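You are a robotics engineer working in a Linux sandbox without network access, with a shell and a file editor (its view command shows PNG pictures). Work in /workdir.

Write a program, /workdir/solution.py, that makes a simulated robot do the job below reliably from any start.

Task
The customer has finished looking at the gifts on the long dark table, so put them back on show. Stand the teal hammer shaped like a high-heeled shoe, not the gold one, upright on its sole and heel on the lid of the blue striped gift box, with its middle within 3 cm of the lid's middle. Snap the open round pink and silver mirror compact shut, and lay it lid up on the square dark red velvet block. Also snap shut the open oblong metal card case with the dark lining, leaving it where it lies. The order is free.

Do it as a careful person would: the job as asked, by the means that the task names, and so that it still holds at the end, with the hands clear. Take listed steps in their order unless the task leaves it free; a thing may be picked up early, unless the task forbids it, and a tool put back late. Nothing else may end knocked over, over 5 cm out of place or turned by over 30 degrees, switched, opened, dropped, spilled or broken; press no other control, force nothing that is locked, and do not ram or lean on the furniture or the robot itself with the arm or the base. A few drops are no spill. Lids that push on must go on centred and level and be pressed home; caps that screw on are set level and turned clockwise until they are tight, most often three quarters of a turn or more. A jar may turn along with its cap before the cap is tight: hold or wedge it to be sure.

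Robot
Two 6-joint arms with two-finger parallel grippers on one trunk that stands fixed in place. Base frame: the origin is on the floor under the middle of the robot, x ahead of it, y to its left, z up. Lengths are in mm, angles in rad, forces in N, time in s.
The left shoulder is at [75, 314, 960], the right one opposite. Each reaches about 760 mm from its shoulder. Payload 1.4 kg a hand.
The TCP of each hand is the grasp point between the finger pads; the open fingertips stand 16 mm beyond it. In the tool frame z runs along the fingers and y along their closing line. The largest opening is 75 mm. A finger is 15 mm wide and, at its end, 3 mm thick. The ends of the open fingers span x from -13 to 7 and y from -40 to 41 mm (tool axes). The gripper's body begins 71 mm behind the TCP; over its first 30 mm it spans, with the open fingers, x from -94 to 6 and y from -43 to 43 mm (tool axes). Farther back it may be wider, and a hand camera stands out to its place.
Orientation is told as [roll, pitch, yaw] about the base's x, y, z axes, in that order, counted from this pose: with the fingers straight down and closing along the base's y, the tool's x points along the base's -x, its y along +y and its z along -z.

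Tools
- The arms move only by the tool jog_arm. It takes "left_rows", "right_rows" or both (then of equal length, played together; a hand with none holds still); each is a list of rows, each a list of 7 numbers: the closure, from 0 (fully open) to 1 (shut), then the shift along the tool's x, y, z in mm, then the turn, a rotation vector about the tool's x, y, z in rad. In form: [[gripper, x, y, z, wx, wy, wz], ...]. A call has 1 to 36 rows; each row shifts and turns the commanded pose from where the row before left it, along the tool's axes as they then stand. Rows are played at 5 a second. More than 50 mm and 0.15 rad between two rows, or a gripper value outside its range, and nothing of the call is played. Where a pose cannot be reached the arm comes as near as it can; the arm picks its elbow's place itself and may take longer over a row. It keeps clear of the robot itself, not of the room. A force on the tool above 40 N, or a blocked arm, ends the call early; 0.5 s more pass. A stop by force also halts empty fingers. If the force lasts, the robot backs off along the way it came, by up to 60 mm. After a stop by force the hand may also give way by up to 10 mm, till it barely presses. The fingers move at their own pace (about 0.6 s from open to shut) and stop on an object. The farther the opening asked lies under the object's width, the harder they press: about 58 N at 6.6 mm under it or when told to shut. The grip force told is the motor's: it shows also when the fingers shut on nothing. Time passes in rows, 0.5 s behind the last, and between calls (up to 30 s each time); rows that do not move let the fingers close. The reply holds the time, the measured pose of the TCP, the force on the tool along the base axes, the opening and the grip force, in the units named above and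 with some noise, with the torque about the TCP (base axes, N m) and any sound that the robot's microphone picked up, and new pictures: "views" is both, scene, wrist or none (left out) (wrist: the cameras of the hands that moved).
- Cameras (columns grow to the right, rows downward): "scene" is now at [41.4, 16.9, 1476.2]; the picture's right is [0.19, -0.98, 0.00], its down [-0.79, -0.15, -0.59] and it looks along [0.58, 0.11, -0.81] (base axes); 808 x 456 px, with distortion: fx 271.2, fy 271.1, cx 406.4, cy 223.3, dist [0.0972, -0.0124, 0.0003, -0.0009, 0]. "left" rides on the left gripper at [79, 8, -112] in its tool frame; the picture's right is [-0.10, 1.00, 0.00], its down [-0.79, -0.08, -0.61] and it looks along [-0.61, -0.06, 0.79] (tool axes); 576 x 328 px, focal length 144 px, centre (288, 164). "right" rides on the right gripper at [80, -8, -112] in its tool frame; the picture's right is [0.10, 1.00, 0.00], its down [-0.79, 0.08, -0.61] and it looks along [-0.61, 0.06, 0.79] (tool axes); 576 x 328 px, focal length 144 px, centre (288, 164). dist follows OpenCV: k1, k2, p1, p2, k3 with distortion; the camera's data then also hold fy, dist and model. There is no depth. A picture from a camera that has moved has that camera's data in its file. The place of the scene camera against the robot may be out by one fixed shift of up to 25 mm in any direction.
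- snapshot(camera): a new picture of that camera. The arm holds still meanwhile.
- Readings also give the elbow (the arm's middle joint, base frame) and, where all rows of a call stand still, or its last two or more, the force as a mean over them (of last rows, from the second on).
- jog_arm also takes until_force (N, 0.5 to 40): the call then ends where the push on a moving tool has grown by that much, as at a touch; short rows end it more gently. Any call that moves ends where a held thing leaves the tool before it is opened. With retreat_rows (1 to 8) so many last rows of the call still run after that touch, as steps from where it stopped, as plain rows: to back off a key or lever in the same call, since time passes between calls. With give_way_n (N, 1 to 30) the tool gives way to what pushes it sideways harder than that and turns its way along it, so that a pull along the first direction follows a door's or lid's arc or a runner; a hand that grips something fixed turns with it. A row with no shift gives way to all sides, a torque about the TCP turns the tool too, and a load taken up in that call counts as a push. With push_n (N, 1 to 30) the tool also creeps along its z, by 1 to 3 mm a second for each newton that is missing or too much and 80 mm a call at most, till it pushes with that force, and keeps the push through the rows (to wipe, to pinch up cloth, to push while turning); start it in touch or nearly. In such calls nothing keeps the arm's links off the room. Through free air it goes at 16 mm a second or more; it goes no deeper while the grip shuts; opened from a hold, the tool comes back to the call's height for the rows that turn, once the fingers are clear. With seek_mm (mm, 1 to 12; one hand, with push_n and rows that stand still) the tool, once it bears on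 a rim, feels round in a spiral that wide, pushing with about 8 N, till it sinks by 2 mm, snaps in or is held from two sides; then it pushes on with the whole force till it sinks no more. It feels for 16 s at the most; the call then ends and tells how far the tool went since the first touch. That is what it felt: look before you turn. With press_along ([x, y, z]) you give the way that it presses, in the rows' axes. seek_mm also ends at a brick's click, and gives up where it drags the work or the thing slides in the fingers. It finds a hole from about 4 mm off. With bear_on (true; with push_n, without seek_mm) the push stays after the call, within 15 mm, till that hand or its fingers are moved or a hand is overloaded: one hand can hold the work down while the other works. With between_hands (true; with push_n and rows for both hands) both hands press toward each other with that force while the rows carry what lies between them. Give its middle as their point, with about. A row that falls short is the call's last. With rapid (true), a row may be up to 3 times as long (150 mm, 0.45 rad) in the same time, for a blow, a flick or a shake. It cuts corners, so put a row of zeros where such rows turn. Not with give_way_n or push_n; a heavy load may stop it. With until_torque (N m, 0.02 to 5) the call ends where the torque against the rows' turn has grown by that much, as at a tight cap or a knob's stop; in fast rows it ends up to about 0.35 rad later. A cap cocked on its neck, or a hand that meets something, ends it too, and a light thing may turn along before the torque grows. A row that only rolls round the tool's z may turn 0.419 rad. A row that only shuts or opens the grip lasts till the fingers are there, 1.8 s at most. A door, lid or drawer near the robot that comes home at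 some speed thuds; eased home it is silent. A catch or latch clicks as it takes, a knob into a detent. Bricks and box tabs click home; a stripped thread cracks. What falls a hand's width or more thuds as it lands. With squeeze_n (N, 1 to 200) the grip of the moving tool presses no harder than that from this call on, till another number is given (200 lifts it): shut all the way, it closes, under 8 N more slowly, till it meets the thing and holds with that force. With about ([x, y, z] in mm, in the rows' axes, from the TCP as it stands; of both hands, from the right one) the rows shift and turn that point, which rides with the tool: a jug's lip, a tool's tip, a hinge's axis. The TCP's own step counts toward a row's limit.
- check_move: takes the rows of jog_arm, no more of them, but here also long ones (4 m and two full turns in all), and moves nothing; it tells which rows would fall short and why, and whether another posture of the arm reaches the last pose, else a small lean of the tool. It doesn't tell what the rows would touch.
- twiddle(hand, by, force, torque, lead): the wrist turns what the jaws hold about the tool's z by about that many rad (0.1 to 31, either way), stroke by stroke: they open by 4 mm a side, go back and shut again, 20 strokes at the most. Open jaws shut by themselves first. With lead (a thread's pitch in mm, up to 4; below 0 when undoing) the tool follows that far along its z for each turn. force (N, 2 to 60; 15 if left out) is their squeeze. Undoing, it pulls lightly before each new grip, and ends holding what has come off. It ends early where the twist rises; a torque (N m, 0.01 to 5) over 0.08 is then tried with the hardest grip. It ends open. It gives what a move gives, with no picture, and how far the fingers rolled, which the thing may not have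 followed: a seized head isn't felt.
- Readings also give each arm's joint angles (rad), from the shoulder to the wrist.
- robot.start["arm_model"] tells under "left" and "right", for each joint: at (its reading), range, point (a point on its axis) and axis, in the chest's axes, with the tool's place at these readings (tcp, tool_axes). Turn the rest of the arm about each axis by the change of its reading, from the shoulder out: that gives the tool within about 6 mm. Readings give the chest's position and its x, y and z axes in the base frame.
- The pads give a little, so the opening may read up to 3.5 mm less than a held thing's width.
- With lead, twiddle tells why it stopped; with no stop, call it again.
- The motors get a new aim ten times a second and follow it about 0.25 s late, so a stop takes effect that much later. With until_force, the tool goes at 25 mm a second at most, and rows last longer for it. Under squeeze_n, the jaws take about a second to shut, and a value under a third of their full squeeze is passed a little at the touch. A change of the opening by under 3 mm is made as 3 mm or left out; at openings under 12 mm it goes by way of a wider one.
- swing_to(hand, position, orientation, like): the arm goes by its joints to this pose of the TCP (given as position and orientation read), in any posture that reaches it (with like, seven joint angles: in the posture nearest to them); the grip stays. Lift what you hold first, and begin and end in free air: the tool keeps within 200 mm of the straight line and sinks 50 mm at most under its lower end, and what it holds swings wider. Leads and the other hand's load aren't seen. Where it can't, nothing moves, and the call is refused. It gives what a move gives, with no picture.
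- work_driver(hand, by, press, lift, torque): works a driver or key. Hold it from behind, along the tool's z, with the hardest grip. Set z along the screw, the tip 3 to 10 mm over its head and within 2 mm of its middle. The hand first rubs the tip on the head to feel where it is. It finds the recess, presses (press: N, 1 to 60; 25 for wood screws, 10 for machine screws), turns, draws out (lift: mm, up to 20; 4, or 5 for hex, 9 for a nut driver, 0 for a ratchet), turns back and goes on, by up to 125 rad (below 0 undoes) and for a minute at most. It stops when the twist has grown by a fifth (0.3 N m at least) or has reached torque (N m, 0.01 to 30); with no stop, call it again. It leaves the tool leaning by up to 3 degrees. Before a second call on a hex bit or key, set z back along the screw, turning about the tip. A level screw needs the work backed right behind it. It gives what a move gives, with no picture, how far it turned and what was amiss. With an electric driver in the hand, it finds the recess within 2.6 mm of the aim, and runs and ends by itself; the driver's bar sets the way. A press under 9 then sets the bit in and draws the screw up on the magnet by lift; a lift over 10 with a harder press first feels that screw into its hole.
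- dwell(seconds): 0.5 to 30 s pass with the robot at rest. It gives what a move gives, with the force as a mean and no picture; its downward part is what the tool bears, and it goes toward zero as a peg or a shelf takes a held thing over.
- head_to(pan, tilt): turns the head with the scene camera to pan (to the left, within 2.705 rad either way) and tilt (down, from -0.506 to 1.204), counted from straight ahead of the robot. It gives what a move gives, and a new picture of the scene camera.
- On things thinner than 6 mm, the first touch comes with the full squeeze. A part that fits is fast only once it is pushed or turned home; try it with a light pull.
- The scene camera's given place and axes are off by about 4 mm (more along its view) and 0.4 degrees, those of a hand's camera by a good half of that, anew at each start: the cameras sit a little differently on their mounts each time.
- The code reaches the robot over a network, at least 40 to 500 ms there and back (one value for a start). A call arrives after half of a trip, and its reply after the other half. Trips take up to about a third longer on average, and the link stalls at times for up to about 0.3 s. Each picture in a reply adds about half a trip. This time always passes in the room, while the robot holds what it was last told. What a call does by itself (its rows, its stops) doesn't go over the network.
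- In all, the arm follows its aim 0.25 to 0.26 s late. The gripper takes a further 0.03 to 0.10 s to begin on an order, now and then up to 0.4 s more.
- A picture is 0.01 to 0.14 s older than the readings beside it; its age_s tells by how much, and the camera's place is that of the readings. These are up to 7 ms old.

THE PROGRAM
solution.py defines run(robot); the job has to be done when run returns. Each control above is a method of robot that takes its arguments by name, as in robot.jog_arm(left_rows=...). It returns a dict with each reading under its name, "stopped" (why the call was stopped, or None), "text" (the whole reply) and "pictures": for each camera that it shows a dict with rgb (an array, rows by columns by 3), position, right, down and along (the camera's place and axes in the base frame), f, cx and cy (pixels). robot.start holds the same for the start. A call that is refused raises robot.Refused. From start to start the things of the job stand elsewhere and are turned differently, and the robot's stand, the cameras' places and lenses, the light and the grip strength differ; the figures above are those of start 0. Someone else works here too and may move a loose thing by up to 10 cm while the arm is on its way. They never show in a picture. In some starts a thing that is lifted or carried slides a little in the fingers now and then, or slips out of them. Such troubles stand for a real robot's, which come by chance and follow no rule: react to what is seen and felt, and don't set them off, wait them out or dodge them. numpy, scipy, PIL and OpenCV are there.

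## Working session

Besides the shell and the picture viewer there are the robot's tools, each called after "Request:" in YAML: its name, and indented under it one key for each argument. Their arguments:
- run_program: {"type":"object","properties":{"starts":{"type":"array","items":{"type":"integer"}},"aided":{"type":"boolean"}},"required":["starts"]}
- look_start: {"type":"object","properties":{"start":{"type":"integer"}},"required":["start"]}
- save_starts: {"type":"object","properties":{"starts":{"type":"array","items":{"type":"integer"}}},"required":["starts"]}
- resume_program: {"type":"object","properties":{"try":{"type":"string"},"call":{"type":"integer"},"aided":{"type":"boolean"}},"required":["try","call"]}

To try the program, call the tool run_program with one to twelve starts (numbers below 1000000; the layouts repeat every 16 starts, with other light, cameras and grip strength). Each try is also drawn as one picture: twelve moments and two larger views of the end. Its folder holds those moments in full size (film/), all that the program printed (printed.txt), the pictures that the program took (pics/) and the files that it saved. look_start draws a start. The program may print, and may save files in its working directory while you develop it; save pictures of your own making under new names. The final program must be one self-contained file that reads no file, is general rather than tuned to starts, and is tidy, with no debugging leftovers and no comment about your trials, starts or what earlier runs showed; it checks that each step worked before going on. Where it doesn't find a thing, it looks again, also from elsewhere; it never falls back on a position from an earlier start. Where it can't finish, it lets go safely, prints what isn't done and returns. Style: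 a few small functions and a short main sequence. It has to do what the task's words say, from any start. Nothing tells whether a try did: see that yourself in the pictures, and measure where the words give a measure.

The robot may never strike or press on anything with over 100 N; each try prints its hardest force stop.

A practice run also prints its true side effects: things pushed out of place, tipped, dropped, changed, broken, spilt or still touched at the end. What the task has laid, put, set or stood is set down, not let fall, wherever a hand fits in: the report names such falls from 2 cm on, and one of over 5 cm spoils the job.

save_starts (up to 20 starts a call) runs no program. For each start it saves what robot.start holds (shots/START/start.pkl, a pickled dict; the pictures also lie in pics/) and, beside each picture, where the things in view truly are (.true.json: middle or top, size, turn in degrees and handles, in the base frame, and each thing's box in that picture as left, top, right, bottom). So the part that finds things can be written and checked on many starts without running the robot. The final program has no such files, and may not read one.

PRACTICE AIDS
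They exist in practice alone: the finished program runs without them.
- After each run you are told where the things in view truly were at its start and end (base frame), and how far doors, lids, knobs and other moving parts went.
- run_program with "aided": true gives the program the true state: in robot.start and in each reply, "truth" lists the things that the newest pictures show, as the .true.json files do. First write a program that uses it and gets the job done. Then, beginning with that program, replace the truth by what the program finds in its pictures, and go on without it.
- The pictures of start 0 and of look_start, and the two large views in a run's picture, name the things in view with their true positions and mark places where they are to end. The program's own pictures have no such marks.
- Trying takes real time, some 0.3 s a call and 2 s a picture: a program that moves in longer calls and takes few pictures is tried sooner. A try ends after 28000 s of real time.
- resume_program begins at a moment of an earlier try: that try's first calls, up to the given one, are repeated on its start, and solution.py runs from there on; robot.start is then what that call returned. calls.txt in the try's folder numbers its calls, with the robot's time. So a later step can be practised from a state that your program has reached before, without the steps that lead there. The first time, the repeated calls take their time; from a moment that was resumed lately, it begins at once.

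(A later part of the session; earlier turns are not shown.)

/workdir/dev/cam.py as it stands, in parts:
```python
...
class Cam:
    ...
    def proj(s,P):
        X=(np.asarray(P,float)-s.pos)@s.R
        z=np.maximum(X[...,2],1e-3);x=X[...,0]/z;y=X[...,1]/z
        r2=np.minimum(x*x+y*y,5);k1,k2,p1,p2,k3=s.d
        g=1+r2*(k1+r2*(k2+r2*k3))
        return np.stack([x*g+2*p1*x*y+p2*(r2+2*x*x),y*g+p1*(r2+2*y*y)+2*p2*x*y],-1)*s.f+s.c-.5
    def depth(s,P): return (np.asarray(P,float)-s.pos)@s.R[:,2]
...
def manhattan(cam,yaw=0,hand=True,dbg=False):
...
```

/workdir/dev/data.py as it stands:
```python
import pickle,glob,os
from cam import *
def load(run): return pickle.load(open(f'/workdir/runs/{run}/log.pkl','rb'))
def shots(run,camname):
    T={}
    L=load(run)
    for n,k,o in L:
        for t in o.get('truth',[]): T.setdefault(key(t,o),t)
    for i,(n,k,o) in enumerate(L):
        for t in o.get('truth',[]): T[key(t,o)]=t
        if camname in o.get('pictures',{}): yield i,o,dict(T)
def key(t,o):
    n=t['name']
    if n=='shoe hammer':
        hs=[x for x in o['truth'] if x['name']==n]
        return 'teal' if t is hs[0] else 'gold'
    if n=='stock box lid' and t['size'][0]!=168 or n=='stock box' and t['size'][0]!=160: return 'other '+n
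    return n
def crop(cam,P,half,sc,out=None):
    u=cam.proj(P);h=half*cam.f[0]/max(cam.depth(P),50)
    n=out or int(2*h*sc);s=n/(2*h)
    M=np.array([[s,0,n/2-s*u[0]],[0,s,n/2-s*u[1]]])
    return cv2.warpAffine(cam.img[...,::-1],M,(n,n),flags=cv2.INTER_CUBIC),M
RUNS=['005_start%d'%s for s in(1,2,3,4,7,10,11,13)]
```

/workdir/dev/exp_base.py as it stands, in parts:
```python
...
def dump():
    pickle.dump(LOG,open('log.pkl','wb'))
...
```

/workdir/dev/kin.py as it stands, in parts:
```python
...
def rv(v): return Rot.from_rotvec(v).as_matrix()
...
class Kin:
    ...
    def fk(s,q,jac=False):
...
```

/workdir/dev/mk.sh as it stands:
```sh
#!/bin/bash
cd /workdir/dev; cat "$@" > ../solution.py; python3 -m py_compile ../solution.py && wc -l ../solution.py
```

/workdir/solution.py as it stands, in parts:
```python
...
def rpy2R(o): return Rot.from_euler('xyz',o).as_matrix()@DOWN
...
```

View /workdir/v/a.png

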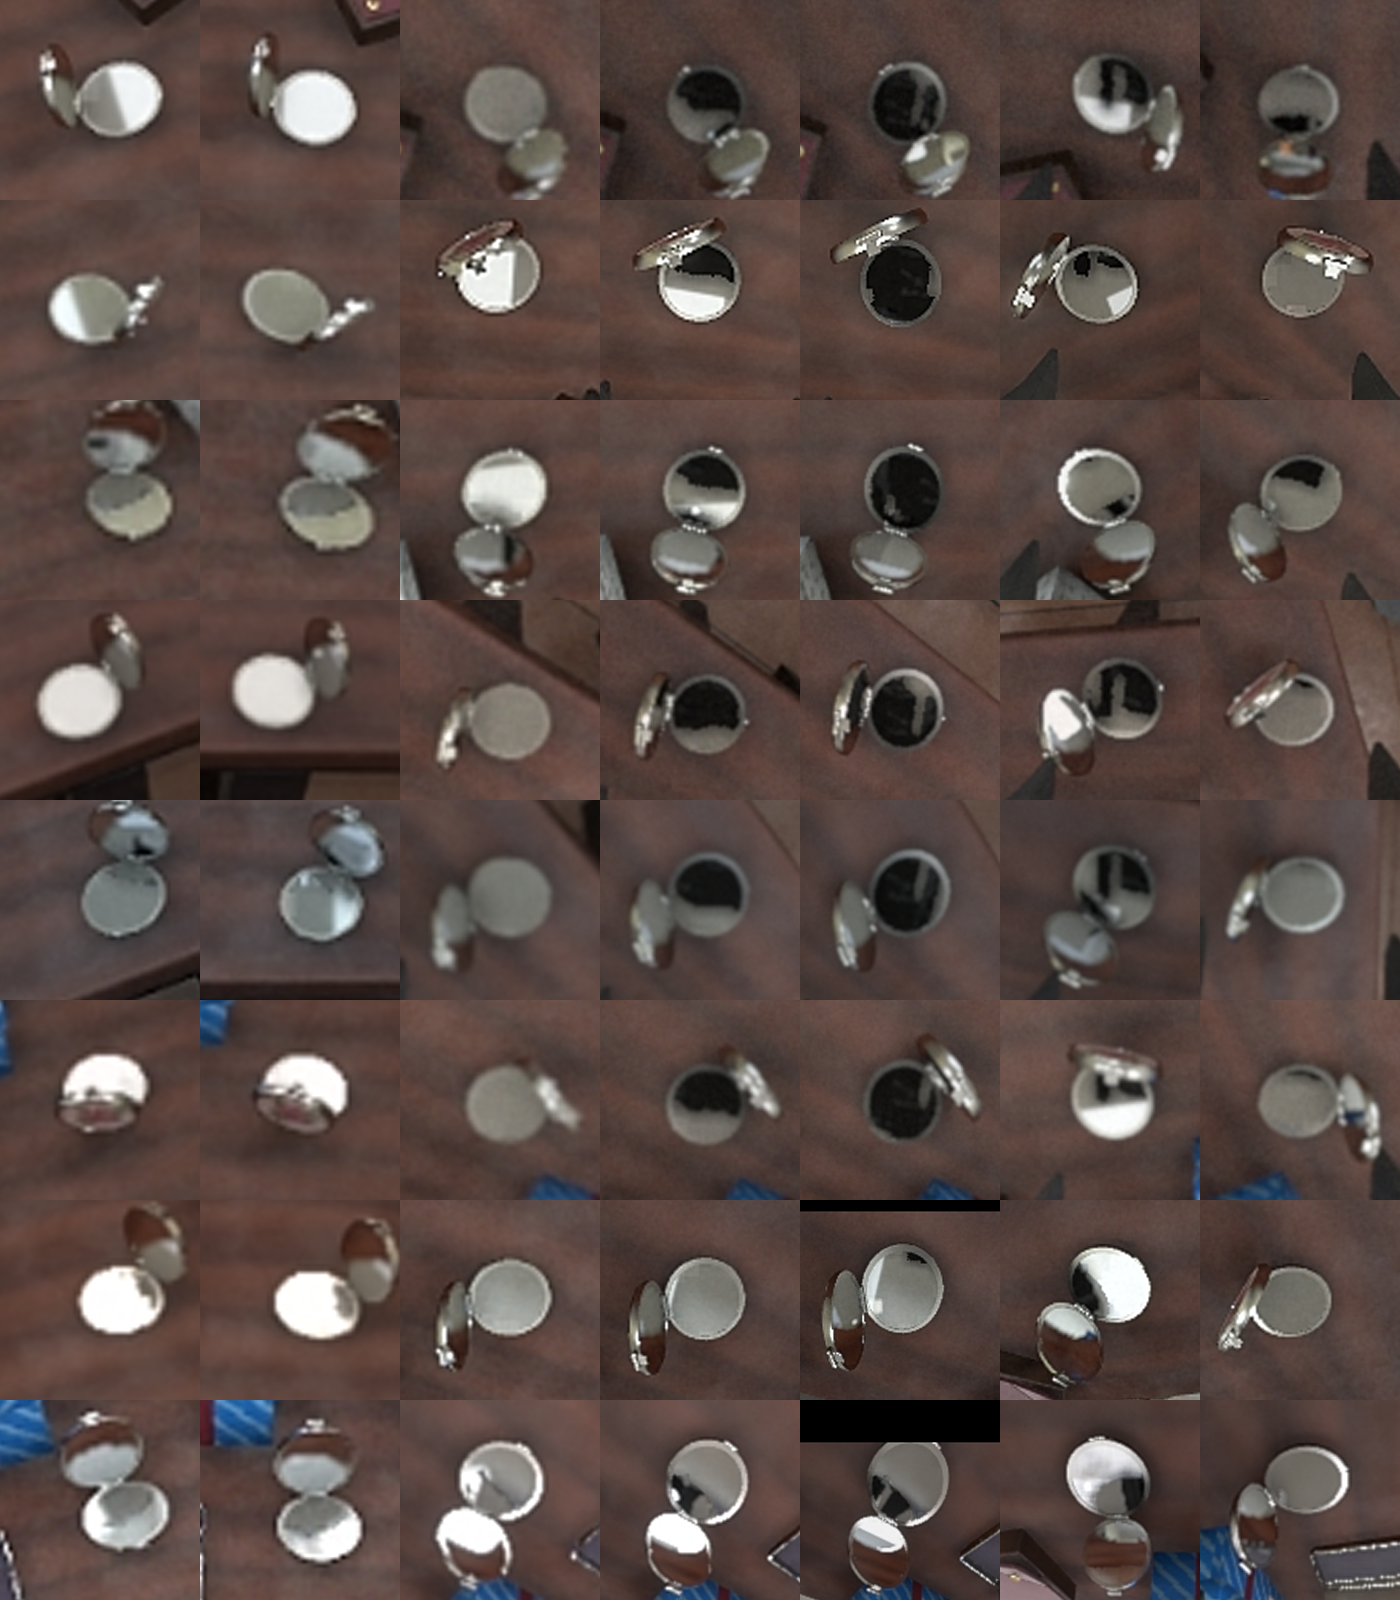

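```bash
cd /workdir/dev && cat > calib.py <<'E'
from data import *
from scipy.optimize import minimize
import sys
def vis_edges(c,size,yaw,eye,skipbottom=False):
    R=rv([0,0,np.radians(yaw)]);e=R.T@(eye-c);h=np.array(size)/2;P=[];Tn=[]
    for a in range(3):
        b,d=(a+1)%3,(a+2)%3
        for sb in(-1,1):
            for sd in(-1,1):
                if e[b]*sb>h[b] or e[d]*sd>h[d]:
                    n=max(2,int(size[a]/5));p=np.zeros((n,3));p[:,a]=np.linspace(-.85,.85,n)*h[a];p[:,b]=sb*h[b];p[:,d]=sd*h[d]
                    if skipbottom and p[:,2].max()<=-h[2]+1e-6: continue
                    P.append(p@R.T+c);Tn.append(np.tile(R[:,a],(n,1)))
    return np.vstack(P),np.vstack(Tn)
def handmask(u):
    return (abs(u[...,0]-288)<135)&(u[...,1]>195)|((abs(u[...,0]-288)>25)&(abs(u[...,0]-288)<50+(u[...,1]-135)*1.1)&(u[...,1]>135)&(u[...,1]<=195))
def fitcam(cam,T):
    P=[];D=[]
    for k,t in T.items():
        if k in('stock box lid','stock box','velvet plinth','order pad','other stock box lid','card case'):
            p,d=vis_edges(np.array(t['centre'],float),t['size'],t['yaw'],cam.pos,k=='card case');P.append(p);D.append(d)
    t=T['mirror compact'];a=np.linspace(0,2*np.pi,60,endpoint=False)
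    P.append(np.c_[np.cos(a)*26.5,np.sin(a)*26.5,a*0+2.5]+t['centre']);D.append(np.c_[-np.sin(a),np.cos(a),a*0])
    P=np.vstack(P);D=np.vstack(D);u=cam.proj(P)
    ok=(cam.depth(P)>60)&(cam.depth(P)<600)&(u>8).all(1)&(u<[568,320]).all(1)&~handmask(u)
    P,D,u=P[ok],D[ok],u[ok]
    if len(P)<40: return None
    n=cam.proj(P+D)-u;n=np.c_[n[:,1],-n[:,0]];n/=np.linalg.norm(n,axis=1)[:,None]
    I=cv2.GaussianBlur(cam.img.astype(np.float32),(0,0),.7)
    from scipy.ndimage import map_coordinates
    def samp(u): 
        u=u.astype(np.float32).reshape(-1,len(P),2);return cv2.remap(I,u[...,0],u[...,1],cv2.INTER_LINEAR,borderMode=cv2.BORDER_REPLICATE)
    def score(d,w):
        u=cam.proj(P-np.reshape(d,(-1,1,3)))
        g=np.linalg.norm(samp(u+w*n)-samp(u-w*n),axis=-1)
        return np.sqrt(g+4).mean(1)
    g=np.arange(-20,20.1,2.);G=np.stack(np.meshgrid(g,g,g),-1).reshape(-1,3)
    d=G[np.concatenate([score(x,1.2) for x in np.array_split(G,10)]).argmax()]
    g=np.arange(-2,2.1,.4);G=np.stack(np.meshgrid(g,g,g),-1).reshape(-1,3)+d
    s=score(G,.7)
    return G[s.argmax()],len(P),s.max()
if __name__=='__main__':
    out=[]
    for run in RUNS:
        L=load(run)
        for side in('right','left'):
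            for i,o,T in shots(run,side):
                cam=Cam(o['pictures'][side]);E,C=manhattan(cam);cam.R=E@cam.R
                f=fitcam(cam,T)
                out.append(dict(run=run,side=side,i=i,E=E,C=C,f=f,q=o[side+'_joint angles'],cam=cam.pos,tcp=np.array(o[side+'_position']),K=Kin(L[0][2],side)))
    pickle.dump(out,open('calib.pkl','wb'))
    for d in out[:48]:
        w=Rot.from_matrix(d['E']).as_rotvec()
        print(d['run'][4:],d['side'],d['i'],np.degrees(w).round(1),d['f'] and (d['f'][0].round(1).tolist(),d['f'][1],'tcp',(d['f'][0]+np.cross(w,d['tcp']-d['cam'])).round(1).tolist()))
E
time python3 calib.py
```

```text
start1 right 0 [-2.3  0.1  2.8] ([2.4, -4.4, -0.4], 489, 'tcp', [1.8, -4.9, -0.9])
start1 right 7 [-2.5  0.3  2.8] ([1.2, -2.4, 4.4], 233, 'tcp', [-2.3, -3.4, 1.5])
start1 right 8 [-2.5  0.5  2.9] ([-0.4, -5.6, 4.0], 313, 'tcp', [-4.2, -6.6, 0.8])
start1 right 9 [-2.5  0.7  3. ] ([4.0, -5.6, 3.6], 378, 'tcp', [-0.2, -6.1, 0.3])
start1 right 10 [-2.5  0.8  2.7] ([-0.8, -1.6, 1.2], 405, 'tcp', [-2.5, -1.9, -0.2])
start1 right 11 [-2.3  0.6  2.9] ([3.6, -3.6, 12.0], 177, 'tcp', [-1.8, -6.8, 8.3])
start1 right 12 [-2.4  0.9  2.9] ([-0.4, -2.0, 6.0], 577, 'tcp', [-4.2, -1.2, 2.7])
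start1 right 13 [-2.3  1.1  2.8] ([-0.4, 0.4, 3.6], 562, 'tcp', [-4.5, 1.2, 0.0])
start1 left 0 [-1.6 -2.  -0.3] ([-8.0, -2.8, -3.2], 550, 'tcp', [-4.1, -6.3, -0.2])
start1 left 15 [-0.  -2.7 -0.7] ([-7.6, 6.0, -2.0], 494, 'tcp', [-2.7, 4.8, 2.1])
start1 left 16 [-0.1 -2.6 -0.5] ([-6.4, 5.2, -2.8], 440, 'tcp', [-1.8, 4.3, 1.3])
start1 left 17 [-0.3 -2.7 -0.3] ([-15.6, -21.6, 19.6], 60, 'tcp', [-10.6, -22.2, 19.6])
start1 left 18 [ 0.1 -2.5 -0.3] ([-4.4, 4.0, -1.2], 71, 'tcp', [-0.6, 3.7, 2.1])
start1 left 19 [-1.3 -2.  -0.6] ([-4.8, 2.0, -2.4], 683, 'tcp', [-1.9, -1.1, 1.6])
start1 left 20 [-1.  -1.9 -0.6] ([-2.8, 0.4, -2.4], 585, 'tcp', [-0.9, -2.0, 1.6])
start1 left 21 [-1.5 -1.9 -0.5] ([-3.6, 2.4, -3.6], 487, 'tcp', [-0.6, -1.0, 0.1])
start1 left 22 [-1.3 -1.9 -0.5] ([-4.4, -1.6, -2.8], 482, 'tcp', [-1.3, -4.8, 0.9])
start1 left 23 [-1.3 -1.8 -0.6] ([-4.0, -2.0, -2.4], 496, 'tcp', [-0.5, -5.3, -0.0])
start2 right 0 [ 1.6 -1.9 -0.4] ([-5.6, 1.6, -2.8], 380, 'tcp', [-1.8, 4.1, 0.1])
start2 right 7 [ 1.  -2.5 -0.3] ([-5.2, -2.4, -1.2], 553, 'tcp', [-0.7, -1.1, 2.9])
start2 right 8 [ 1.2 -2.3 -1.1] ([-1.6, 0.4, -1.2], 595, 'tcp', [2.9, 0.7, 2.7])
start2 right 9 [ 1.2 -2.3 -0.4] ([-4.4, -2.4, -2.0], 558, 'tcp', [-0.2, -0.8, 1.8])
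start2 right 10 [ 1.2 -2.3 -0.3] ([-3.6, -2.8, -1.6], 432, 'tcp', [0.2, -1.1, 0.7])
start2 right 11 [ 1.  -2.6 -0.1] ([-4.0, -0.0, -2.8], 205, 'tcp', [0.8, 1.7, 1.2])
start2 right 12 [ 1.9 -4.9 -0.2] ([-1.6, -6.4, 9.2], 519, 'tcp', [6.2, -3.7, 18.8])
start2 right 13 [ 1.3 -1.8  0.2] ([-6.0, -7.2, 2.8], 498, 'tcp', [-3.5, -5.0, 6.9])
start2 left 0 [ 0.2 -4.8 -2. ] ([-14.8, 7.6, -4.8], 496, 'tcp', [-5.7, 5.1, 1.8])
start2 left 15 [-1.4 -4.1 -2.3] ([-15.2, 4.4, -2.0], 598, 'tcp', [-9.1, -1.9, 5.6])
start2 left 16 [-1.4 -5.4 -2.4] ([-13.2, 4.8, 1.6], 449, 'tcp', [-5.1, -1.7, 11.3])
start2 left 17 [-1.6 -3.2 -2.1] ([-16.0, -4.8, 2.4], 289, 'tcp', [-8.2, -9.6, 3.5])
start2 left 18 [-1.5 -6.1 -2.1] ([-22.0, 11.2, 6.8], 177, 'tcp', [-16.0, 7.5, 13.2])
start2 left 19 [-1.4 -3.2 -2.5] ([-14.0, 4.4, -4.4], 655, 'tcp', [-12.7, -2.0, 3.0])
start2 left 20 [-1.3 -4.  -2.1] ([-12.4, 4.8, -0.4], 598, 'tcp', [-12.1, 0.4, 7.8])
start2 left 21 [-2.9 -3.3 -2.1] ([-13.6, 3.2, -3.2], 510, 'tcp', [-9.9, -4.7, 4.1])
start2 left 22 [-2.7 -3.1 -2.3] ([-12.8, 2.0, -4.8], 460, 'tcp', [-9.3, -6.0, 1.6])
start2 left 23 [-2.5 -3.2 -2.6] ([-12.8, -2.8, -2.8], 334, 'tcp', [-6.9, -11.4, 2.0])
start3 right 0 [-1.6 -1.5  1.4] None
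start3 right 7 [-1.7 -0.5  1. ] ([-1.6, 2.4, -4.0], 662, 'tcp', [-0.4, 1.0, -2.7])
start3 right 8 [-1.6 -0.7  0.9] ([-2.8, 1.6, -3.6], 640, 'tcp', [-1.4, 0.3, -2.2])
start3 right 9 [-1.6 -0.8  1.1] ([-2.8, 0.4, -2.8], 612, 'tcp', [-1.3, -0.8, -1.4])
start3 right 10 [-1.6 -0.7  1.1] ([-0.8, 4.4, -6.0], 250, 'tcp', [1.6, 2.8, -3.5])
start3 right 11 [-1.9 -0.8  1.2] ([-3.6, 5.2, 1.2], 283, 'tcp', [-3.3, 3.4, 0.6])
start3 right 12 [-1.7 -0.5  0.2] ([-0.0, 2.0, -2.0], 282, 'tcp', [0.3, 1.6, -0.7])
start3 right 13 [-1.7 -0.5 -0.3] ([-2.4, -0.4, 0.4], 201, 'tcp', [-2.2, -1.9, 1.6])
start3 left 0 [-1.3 -1.9 -1.4] ([-0.8, -4.0, -5.2], 409, 'tcp', [2.7, -8.5, -2.5])
start3 left 15 [-0.3 -1.  -2.4] ([1.6, 4.8, 0.4], 774, 'tcp', [0.3, -0.6, 2.7])
start3 left 16 [ 0.1 -0.9 -2.2] ([-2.8, 4.0, 1.6], 579, 'tcp', [-4.2, -0.7, 3.4])
start3 left 17 [ 0.3 -0.7 -2. ] ([-0.8, 2.0, -2.0], 621, 'tcp', [-3.4, -1.7, -1.2])
real	1m3.157s
user	0m59.185s
sys	0m8.444s
```

```bash
cd /workdir/dev && cat > calib2.py <<'E'
from data import *
np.set_printoptions(linewidth=200,suppress=True,precision=1)
D=pickle.load(open('calib.pkl','rb'))
allr=[]
for run in RUNS:
  for side in('right','left'):
    ds=[d for d in D if d['run']==run and d['side']==side]
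    def res(x,full=False):
        out=[]
        for d in ds:
            K=d['K'];q=np.array(d['q'])[K.idx];p,R,J,_=K.fk(q,True)
            w=J[3:]@x[:6];dp=J[:3]@x[:6]+np.cross(w,d['cam']-p)+R@x[9:12]
            rw=Rot.from_matrix(d['E']).as_rotvec()-w-R@x[6:9]
            rp=d['f'][0]-dp if d['f'] and d['f'][1]>150 else np.zeros(3)
            out.append(np.r_[np.degrees(rw)/.2,rp/1.5])
        if full: return np.array(out)*[.2,.2,.2,1.5,1.5,1.5]
        return np.r_[np.ravel(out),x[:6]/.05,x[6:9]/.004,x[9:]/2]
    s=least_squares(res,np.zeros(12),loss='soft_l1',x_scale=[.01]*9+[1]*3)
    r=res(s.x,True);allr.append(r)
    print(run[4:].ljust(8),side.ljust(5),'dq',np.degrees(s.x[:6]).round(2),'mount',np.degrees(s.x[6:9]),s.x[9:],'mad',np.median(abs(r),0).round(2).tolist(),'maxrot',abs(r[:,:3]).max().round(1))
E
python3 calib2.py
```

```text
start1   right dq [ 0.3  0.7 -1.2  2.3  1.5 -2.7] mount [-0.1  0.  -0.1] [-1.1  2.5 -0.7] mad [0.06, 0.13, 0.18, 0.91, 2.37, 0.43] maxrot 0.3
start1   left  dq [ 0.  -1.   0.7 -1.9 -1.  -0.4] mount [-0.  0. -0.] [6.4 0.5 1. ] mad [0.25, 0.17, 0.09, 1.12, 1.52, 0.28] maxrot 0.5
start2   right dq [-0.6 -1.7  1.5 -2.1 -1.  -0.2] mount [ 0.  -0.1 -0. ] [3.4 0.1 0.9] mad [0.1, 0.1, 0.04, 0.65, 2.79, 1.54] maxrot 2.7
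start2   left  dq [ 0.2 -2.   0.7 -2.7 -1.4 -1.8] mount [-0.2 -0.1  0. ] [17.7 -1.2  3.2] mad [0.24, 0.2, 0.08, 2.45, 3.35, 2.23] maxrot 1.7
start3   right dq [ 0.3 -1.2  2.4 -2.2  1.5 -0.8] mount [-0.   0.1 -0.1] [2.1 2.5 0. ] mad [0.08, 0.09, 0.14, 1.17, 0.89, 0.73] maxrot 0.5
start3   left  dq [-0.2 -1.2  2.5 -1.9 -1.2 -1.8] mount [ 0.  -0.2  0.1] [ 0.6 -3.1 -2.2] mad [0.16, 0.15, 0.2, 1.47, 1.86, 0.95] maxrot 0.9
start4   right dq [-0.5  2.4 -2.2  4.3 -0.   0.8] mount [-0.3  0.1  0. ] [-8.5 -1.8  0.1] mad [0.14, 0.43, 0.13, 1.25, 1.41, 1.22] maxrot 1.0
start4   left  dq [-0.5  0.7 -0.4  2.1 -1.1 -1.2] mount [-0.  -0.1  0. ] [-3.8  0.1 -0.3] mad [0.11, 0.16, 0.14, 0.97, 1.61, 1.07] maxrot 0.5
start7   right dq [ 0.1  0.6 -0.5  1.1  0.6 -1.4] mount [-0.1  0.2  0. ] [-4.5 -1.6  0.3] mad [0.04, 0.11, 0.22, 1.86, 0.73, 1.44] maxrot 0.5
start7   left  dq [-0.7 -0.8 -0.5 -0.5 -1.6  3.9] mount [-0.1 -0.1 -0.1] [ 3.7  4.3 10.6] mad [0.18, 0.19, 0.11, 1.02, 3.03, 0.9] maxrot 0.5
start10  right dq [-0.3  0.5 -0.6  1.4  0.4  2.4] mount [-0.1  0.2  0. ] [-0.2  0.3  0.3] mad [0.07, 0.17, 0.11, 1.06, 1.09, 0.46] maxrot 0.4
start10  left  dq [-0.6  2.1 -3.1  4.7 -0.6 -1.4] mount [-0.1  0.1  0.1] [-2.7 -4.1 -2.9] mad [0.4, 0.42, 0.05, 0.77, 2.88, 1.67] maxrot 6.5
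start11  right dq [ 0.6  0.5 -0.3  1.3  2.2  1.6] mount [-0.2  0.2  0. ] [-4.  -0.5  0.8] mad [0.11, 0.25, 0.08, 1.16, 0.65, 0.72] maxrot 0.5
start11  left  dq [-1.   1.3 -1.6  3.  -1.5 -0.3] mount [-0.1  0.3  0. ] [-3.3 -1.  -0. ] mad [0.22, 0.17, 0.14, 1.59, 1.7, 1.45] maxrot 0.6
start13  right dq [-0.2 -0.5  1.  -0.8 -0.8 -2.4] mount [-0.1  0.1 -0. ] [ 0.1  0.1 -1.8] mad [0.1, 0.06, 0.11, 0.67, 0.92, 0.69] maxrot 0.6
start13  left  dq [-0.6  1.8 -2.3  3.2 -0.4  0.3] mount [-0.3  0.2 -0. ] [-4.1  0.5  1.5] mad [0.22, 0.21, 0.12, 2.63, 1.7, 1.99] maxrot 4.3
```

```bash
cd /workdir/dev && cat > ortho.py <<'E'
from data import *
D=pickle.load(open('calib.pkl','rb'))
def getcam(run,side,i):
    d=[d for d in D if (d['run'],d['side'],d['i'])==(run,side,i)][0]
    for j,o,T in shots(run,side):
        if j==i:
            cam=Cam(o['pictures'][side]);cam.R=d['E']@cam.R;cam.pos=cam.pos+d['f'][0];return cam,T
def ortho(cam,o,a,b,ra,rb,s=4):
    A,B=np.meshgrid(np.arange(ra[0],ra[1],1/s),np.arange(rb[1],rb[0],-1/s))
    u=cam.proj(o+A[...,None]*np.array(a)+B[...,None]*np.array(b)).astype(np.float32)
    im=cv2.remap(cam.img[...,::-1],u[...,0],u[...,1],cv2.INTER_CUBIC);im=(255*(im/255)**.7).astype(np.uint8)
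    for x in range(-200,200,10):
        for y in range(-200,200,10):
            cv2.circle(im,(int((x-ra[0])*s),int((rb[1]-y)*s)),2 if x%50==0 or y%50==0 else 1,(0,255,0) if x and y else (0,0,255),-1)
    return im
if __name__=='__main__':
    ims=[]
    for run,side,i in[('005_start13','left',21),('005_start13','left',22),('005_start3','left',17),('005_start3','left',18),('005_start1','left',21),('005_start3','left',23)]:
        try: cam,T=getcam(run,side,i)
        except Exception as e: continue
        h=min([t for k,t in T.items() if k in('teal','gold')],key=lambda t:t['centre'][1])['centre']
        print(run,i,(cam.pos-[h[0],h[1],760]).round())
        ims.append(ortho(cam,np.array([h[0],h[1],760.]),[1,0,0],[0,0,1],(-100,100),(-15,95)))
    while len(ims)%2: ims.append(ims[0]*0)
    cv2.imwrite('../v/a.png',np.vstack([np.hstack(ims[i:i+2]) for i in range(0,len(ims),2)]))
E
python3 ortho.py
```

```text
005_start13 21 [-114.  -63.  245.]
005_start13 22 [-99. -70. 202.]
005_start3 17 [-216.  -81.  236.]
005_start3 18 [-142.  -48.  180.]
005_start1 21 [-118. -251.  292.]
```

View /workdir/v/a.png

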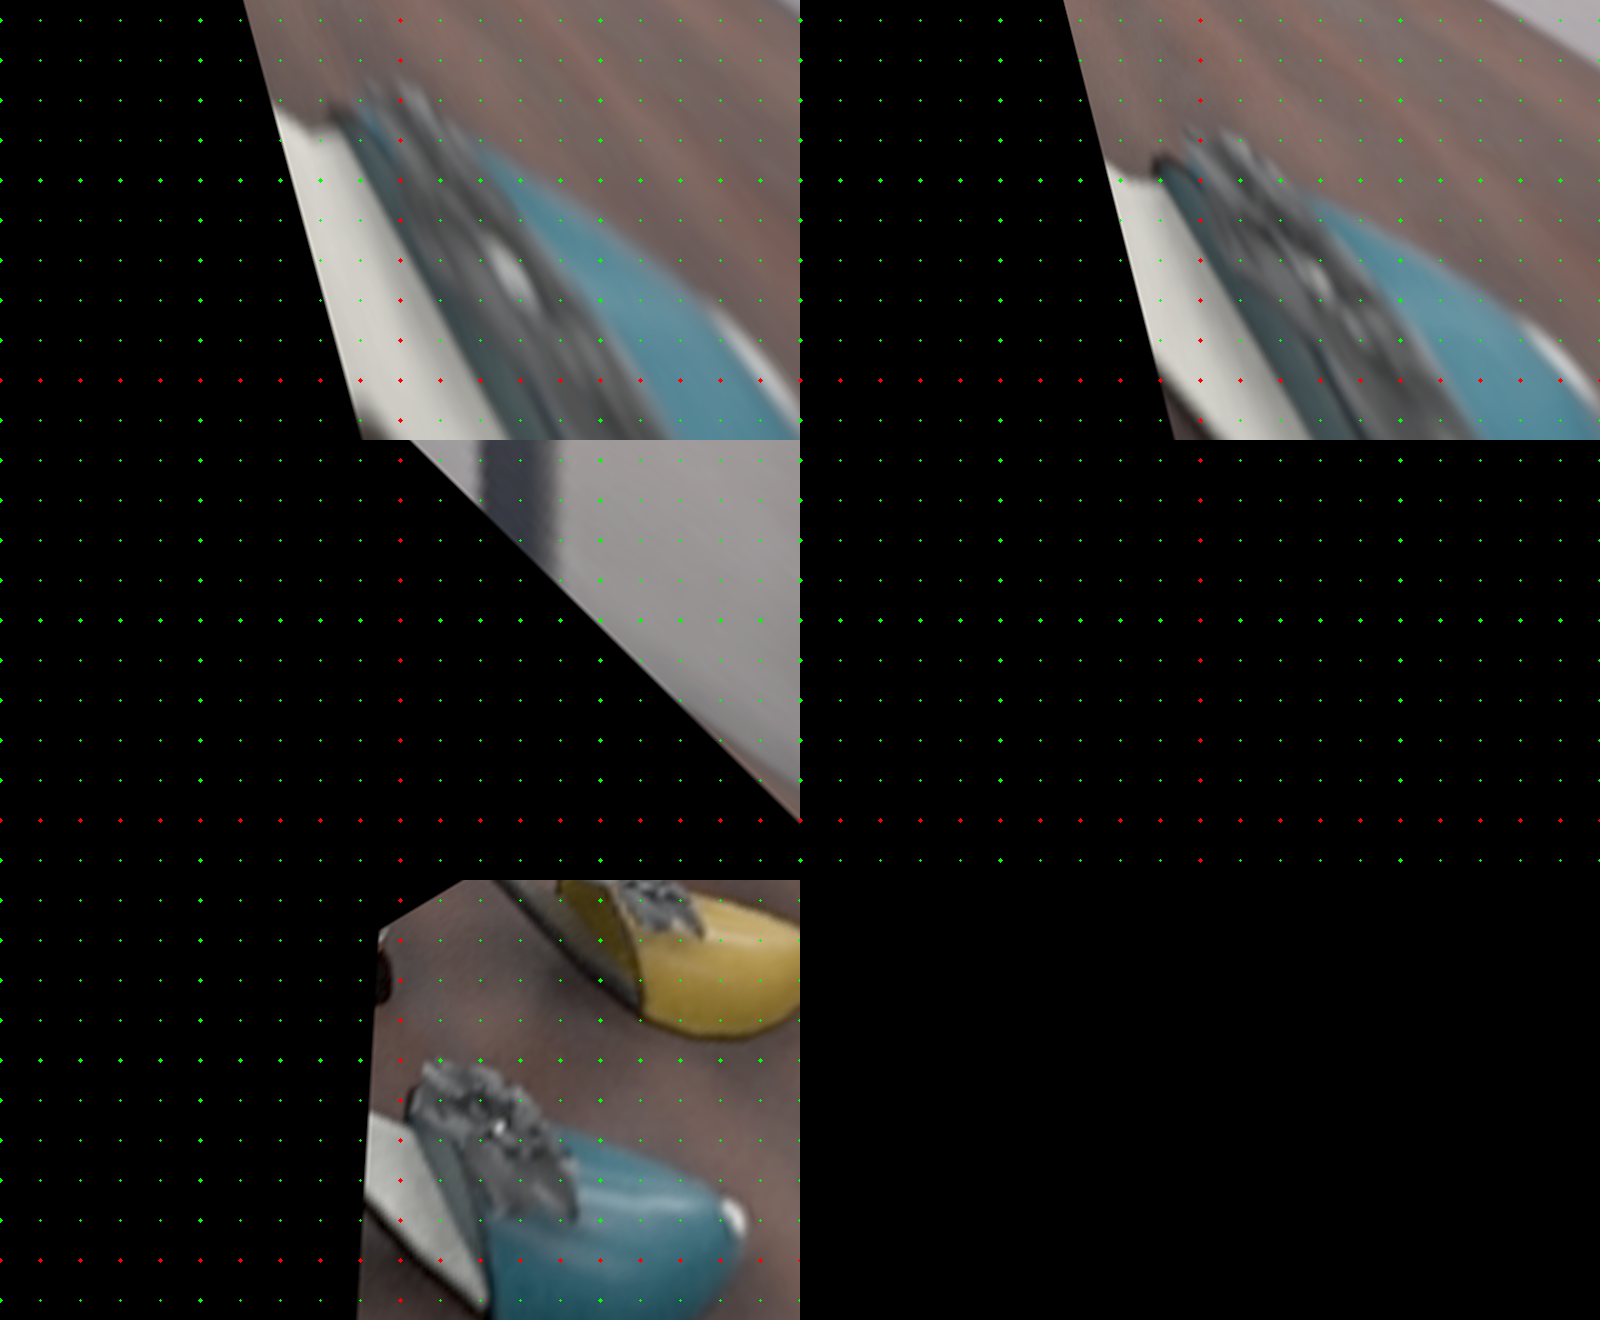

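```bash
cd /workdir/dev && cat > ortho2.py <<'E'
from ortho import *
from calib import fitcam
ims=[];cams={}
for i,o,T in shots('003_start0','left'):
    cam=Cam(o['pictures']['left']);E,C=manhattan(cam);cam.R=E@cam.R;tcp=np.array(o['left_position'])
    cam.pos=tcp+E@(cam.pos-tcp)
    f=fitcam(cam,T);print(i,f,cam.pos-[522,503,760]);
    cam.pos=cam.pos+(f[0] if f and f[1]>200 else [0,0,2]);cams[i]=cam
o=np.array([522,503,760.])
ims=[ortho(cams[i],o,[1,0,0],[0,0,1],(-100,100),(-15,95)) for i in(15,16,18,19)]
a=np.radians(33)
ims+=[ortho(cams[i],o+[0,0,40],[np.cos(a),0,-np.sin(a)],[0,1,0],(-100,100),(-55,55)) for i in(14,15)]
cv2.imwrite('../v/a.png',np.vstack([np.hstack(ims[i:i+2]) for i in range(0,len(ims),2)]))
pickle.dump(cams,open('cams003.pkl','wb'))
E
python3 ortho2.py
```

```text
0 (array([ 3.6, -6.8, -4.8]), 367, np.float32(8.241681)) [-373.31462301    5.83221466  380.96807778]
12 (array([ 1.6, -3.2, -6. ]), 627, np.float32(6.728801)) [-228.43002431    9.38657735  241.54276666]
13 (array([ 0.8, -2.4, -6. ]), 529, np.float32(6.3140807)) [-171.0022978     8.1848027   169.63484445]
14 (array([ 0.8, -1.2, -4.8]), 453, np.float32(5.5001173)) [-108.42287455   12.19290771  196.27516003]
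15 (array([-1.2,  1.2, -6. ]), 135, np.float32(7.776982)) [ -78.91228892 -149.95942189  208.28493344]
16 None [ -36.26326702 -180.02846651  140.46531654]
18 (array([-4.4408921e-16,  6.0000000e+00, -5.6000000e+00]), 531, np.float32(7.085589)) [-238.52469304 -260.79245636  270.76475523]
19 (array([-2. ,  6.4, -4.8]), 414, np.float32(7.145857)) [-238.76103475 -261.16671138  204.74775323]
20 (array([-0.8,  0.8, -4.4]), 263, np.float32(5.4156723)) [-171.49997227 -137.7152022   199.39322383]
```

View /workdir/v/a.png

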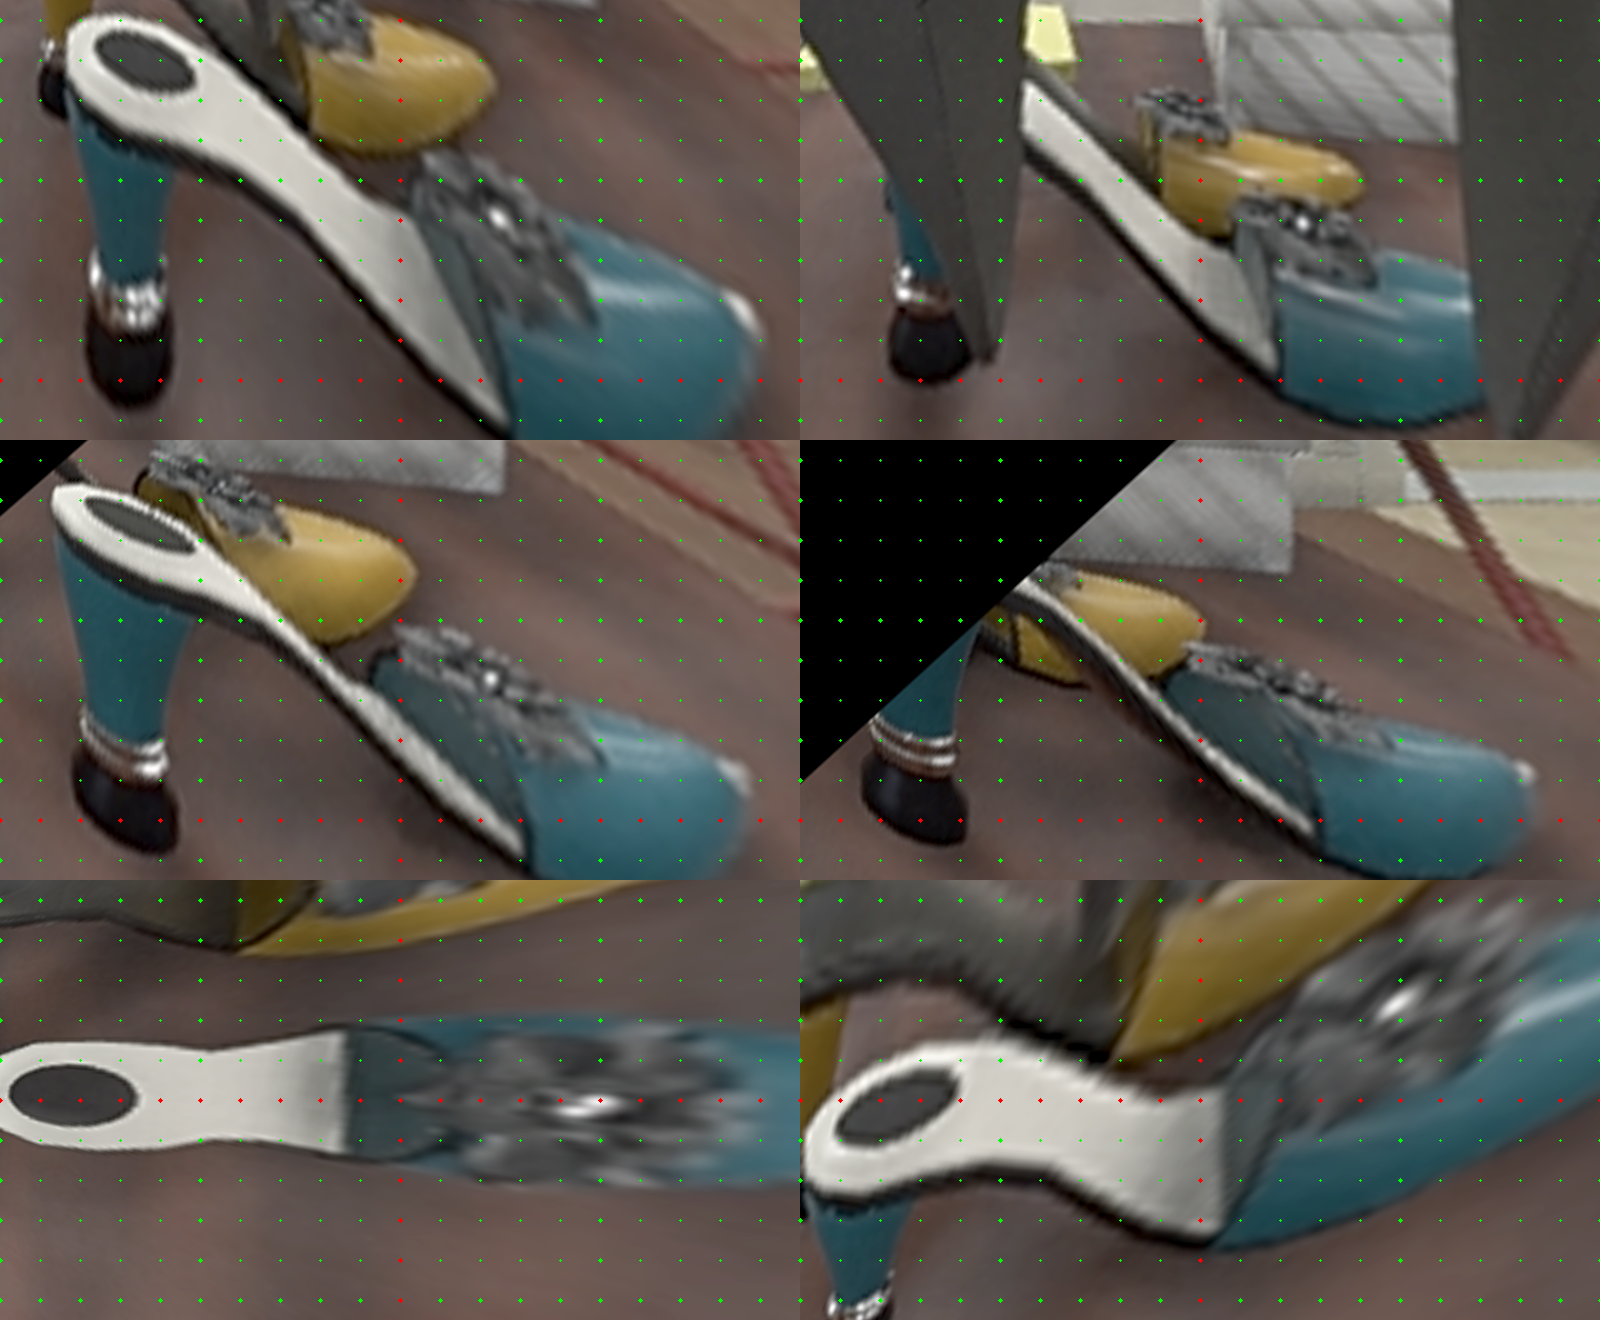

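```bash
cd /workdir/dev && cat > c2.py <<'E'
from data import *
row=[];row2=[]
S=list(shots('004_start0','right'))
for i,o,T in [S[k] for k in(4,8,9,10,-2,-1)]:
    row.append(crop(Cam(o['pictures']['right']),np.array(T['mirror compact']['centre'])+[0,0,15],65,0,260)[0][::-1,::-1])
S=list(shots('004_start0','left'))
for i,o,T in [S[k] for k in(4,8,10,11,-2,-1)]:
    row2.append(crop(Cam(o['pictures']['left']),np.array(T['card case']['centre'])+[0,0,15],95,0,260)[0][::-1,::-1])
row3=[];row4=[]
for run in RUNS[:6]:
    i,o,T=list(shots(run,'left'))[-2]
    row3.append(crop(Cam(o['pictures']['left']),np.array(T['card case']['centre'])+[0,0,15],95,0,260)[0][::-1,::-1])
    i,o,T=list(shots(run,'scene'))[-1]
    row4.append(crop(Cam(o['pictures']['scene']),np.array(T['card case']['centre'])+[0,0,15],95,0,260)[0])
cv2.imwrite('../v/a.png',np.vstack([np.hstack(r) for r in(row,row2,row3,row4)]))
E
python3 c2.py
```

```text
(no output)
```

View /workdir/v/a.png

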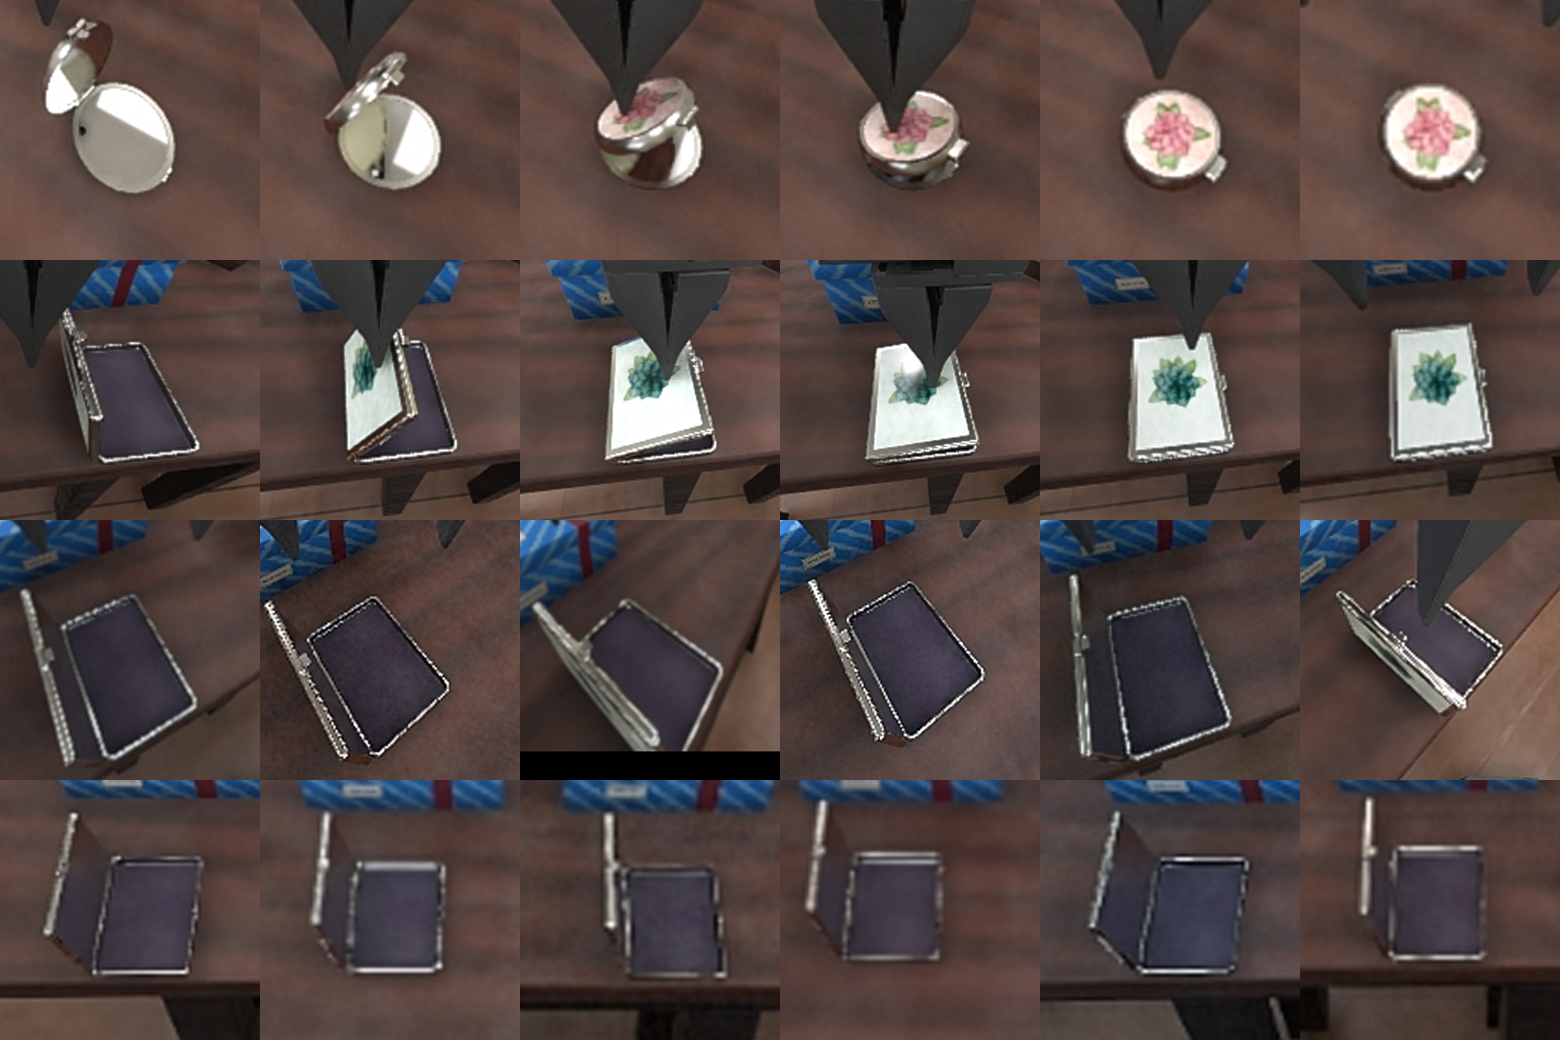

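```bash
cd /workdir/dev
cat > p_geom.py <<'E'
"""Put the gifts back on show: shut the card case and the compact, stand the teal
shoe hammer on the blue gift box and lay the compact on the velvet block.

Things are found by matching small solid models against colour maps, first in the head
camera and then from close by in a hand camera.  Lengths are in mm, angles in degrees
unless they are called rad.
"""
from dataclasses import dataclass, replace
from itertools import product

import cv2
import numpy as np
from scipy.spatial.transform import Rotation

UP = np.array([0.0, 0.0, 1.0])
FINGERS_DOWN = np.diag([-1.0, 1.0, -1.0])
TABLE_GUESS = 760.0     # usual table height; sight and touch refine it
FINGERTIP = 16.0        # how far the fingertips stand beyond the TCP
FULL_OPENING = 75.0


# ---------------------------------------------------------------- geometry

def turn(rotvec):
    return Rotation.from_rotvec(rotvec).as_matrix()


def rotvec_of(matrix):
    return Rotation.from_matrix(matrix).as_rotvec()


def about_z(angle):
    return turn(np.radians(angle) * UP)


def unit(v):
    return v / np.linalg.norm(v, axis=-1, keepdims=True)


def tool_axes(heading, tilt):
    """Fingers leaning by tilt from straight down toward heading, and closing level."""
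    return about_z(heading) @ turn([0, -np.radians(tilt), 0]) @ FINGERS_DOWN


def block(xs, ys, zs):
    return np.array(list(product(xs, ys, zs)), float)


def disc(x, radius, *heights):
    a = np.linspace(0, 2 * np.pi, 24, endpoint=False)
    return np.vstack([np.c_[x + radius * np.cos(a), radius * np.sin(a), np.full(24, z)] for z in heights])


def ramp(value, zero, one):
    return np.clip((value - zero) / (one - zero), 0, 1)
E
cat > hm.py <<'E'
from data import *
exec(open('p_geom.py').read())
def hand_solids(w):
    def finger(s):
        h=w/2
        return np.vstack([block([-5,1],[s*h,s*(h+2)],[16]),block([-13,7],[s*h,s*(h+7)],[-8]),block([-55,6],[s*h,s*(h+24)],[-71])])
    return [finger(1),finger(-1),block([-94,6],[-48,48],[-101,-71]),block([-74,-15],[-30,30],[-170,-101])]
ims=[]
for run,side,k in[('004_start0','right',1),('004_start0','right',4)]:
    i,o,T=list(shots(run,side))[k];cam=Cam(o['pictures'][side]);p=np.array(o[side+'_position']);R=rpy2R(o[side+'_orientation'])
    im=cv2.resize((255*(cam.img[...,::-1]/255)**.5).astype(np.uint8),None,fx=2.5,fy=2.5,interpolation=cv2.INTER_CUBIC)
    for S in hand_solids(o[side+'_width']):
        u=(cam.proj(S@R.T+p)+.5)*2.5;cv2.polylines(im,[cv2.convexHull(np.int32(u))],True,(0,255,0))
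    ims.append(im[300:,350:1100])
for run,k in[('003_start0',3),('003_start0',6)]:
    i,o,T=list(shots(run,'scene'))[k];side='right' if k==3 else 'left';cam=Cam(o['pictures']['scene']);cam.pos+=[-13,13,0];p=np.array(o[side+'_position']);R=rpy2R(o[side+'_orientation'])
    im,M=crop(cam,p-80*R[:,2],170,0,750);im=(255*(im/255)**.5).astype(np.uint8)
    for S in hand_solids(o[side+'_width'])+[block([64,94],[-15,15],[-127,-97])+[0,8*(1 if side=='left' else -1),0]]:
        u=cam.proj(S@R.T+p)@M[:,:2].T+M[:,2];cv2.polylines(im,[cv2.convexHull(np.int32(u))],True,(0,255,0))
    ims.append(im)
cv2.imwrite('../v/a.png',np.vstack([np.hstack(ims[:2]),np.hstack(ims[2:])]))
E
python3 hm.py
```

```text
(no output)
```

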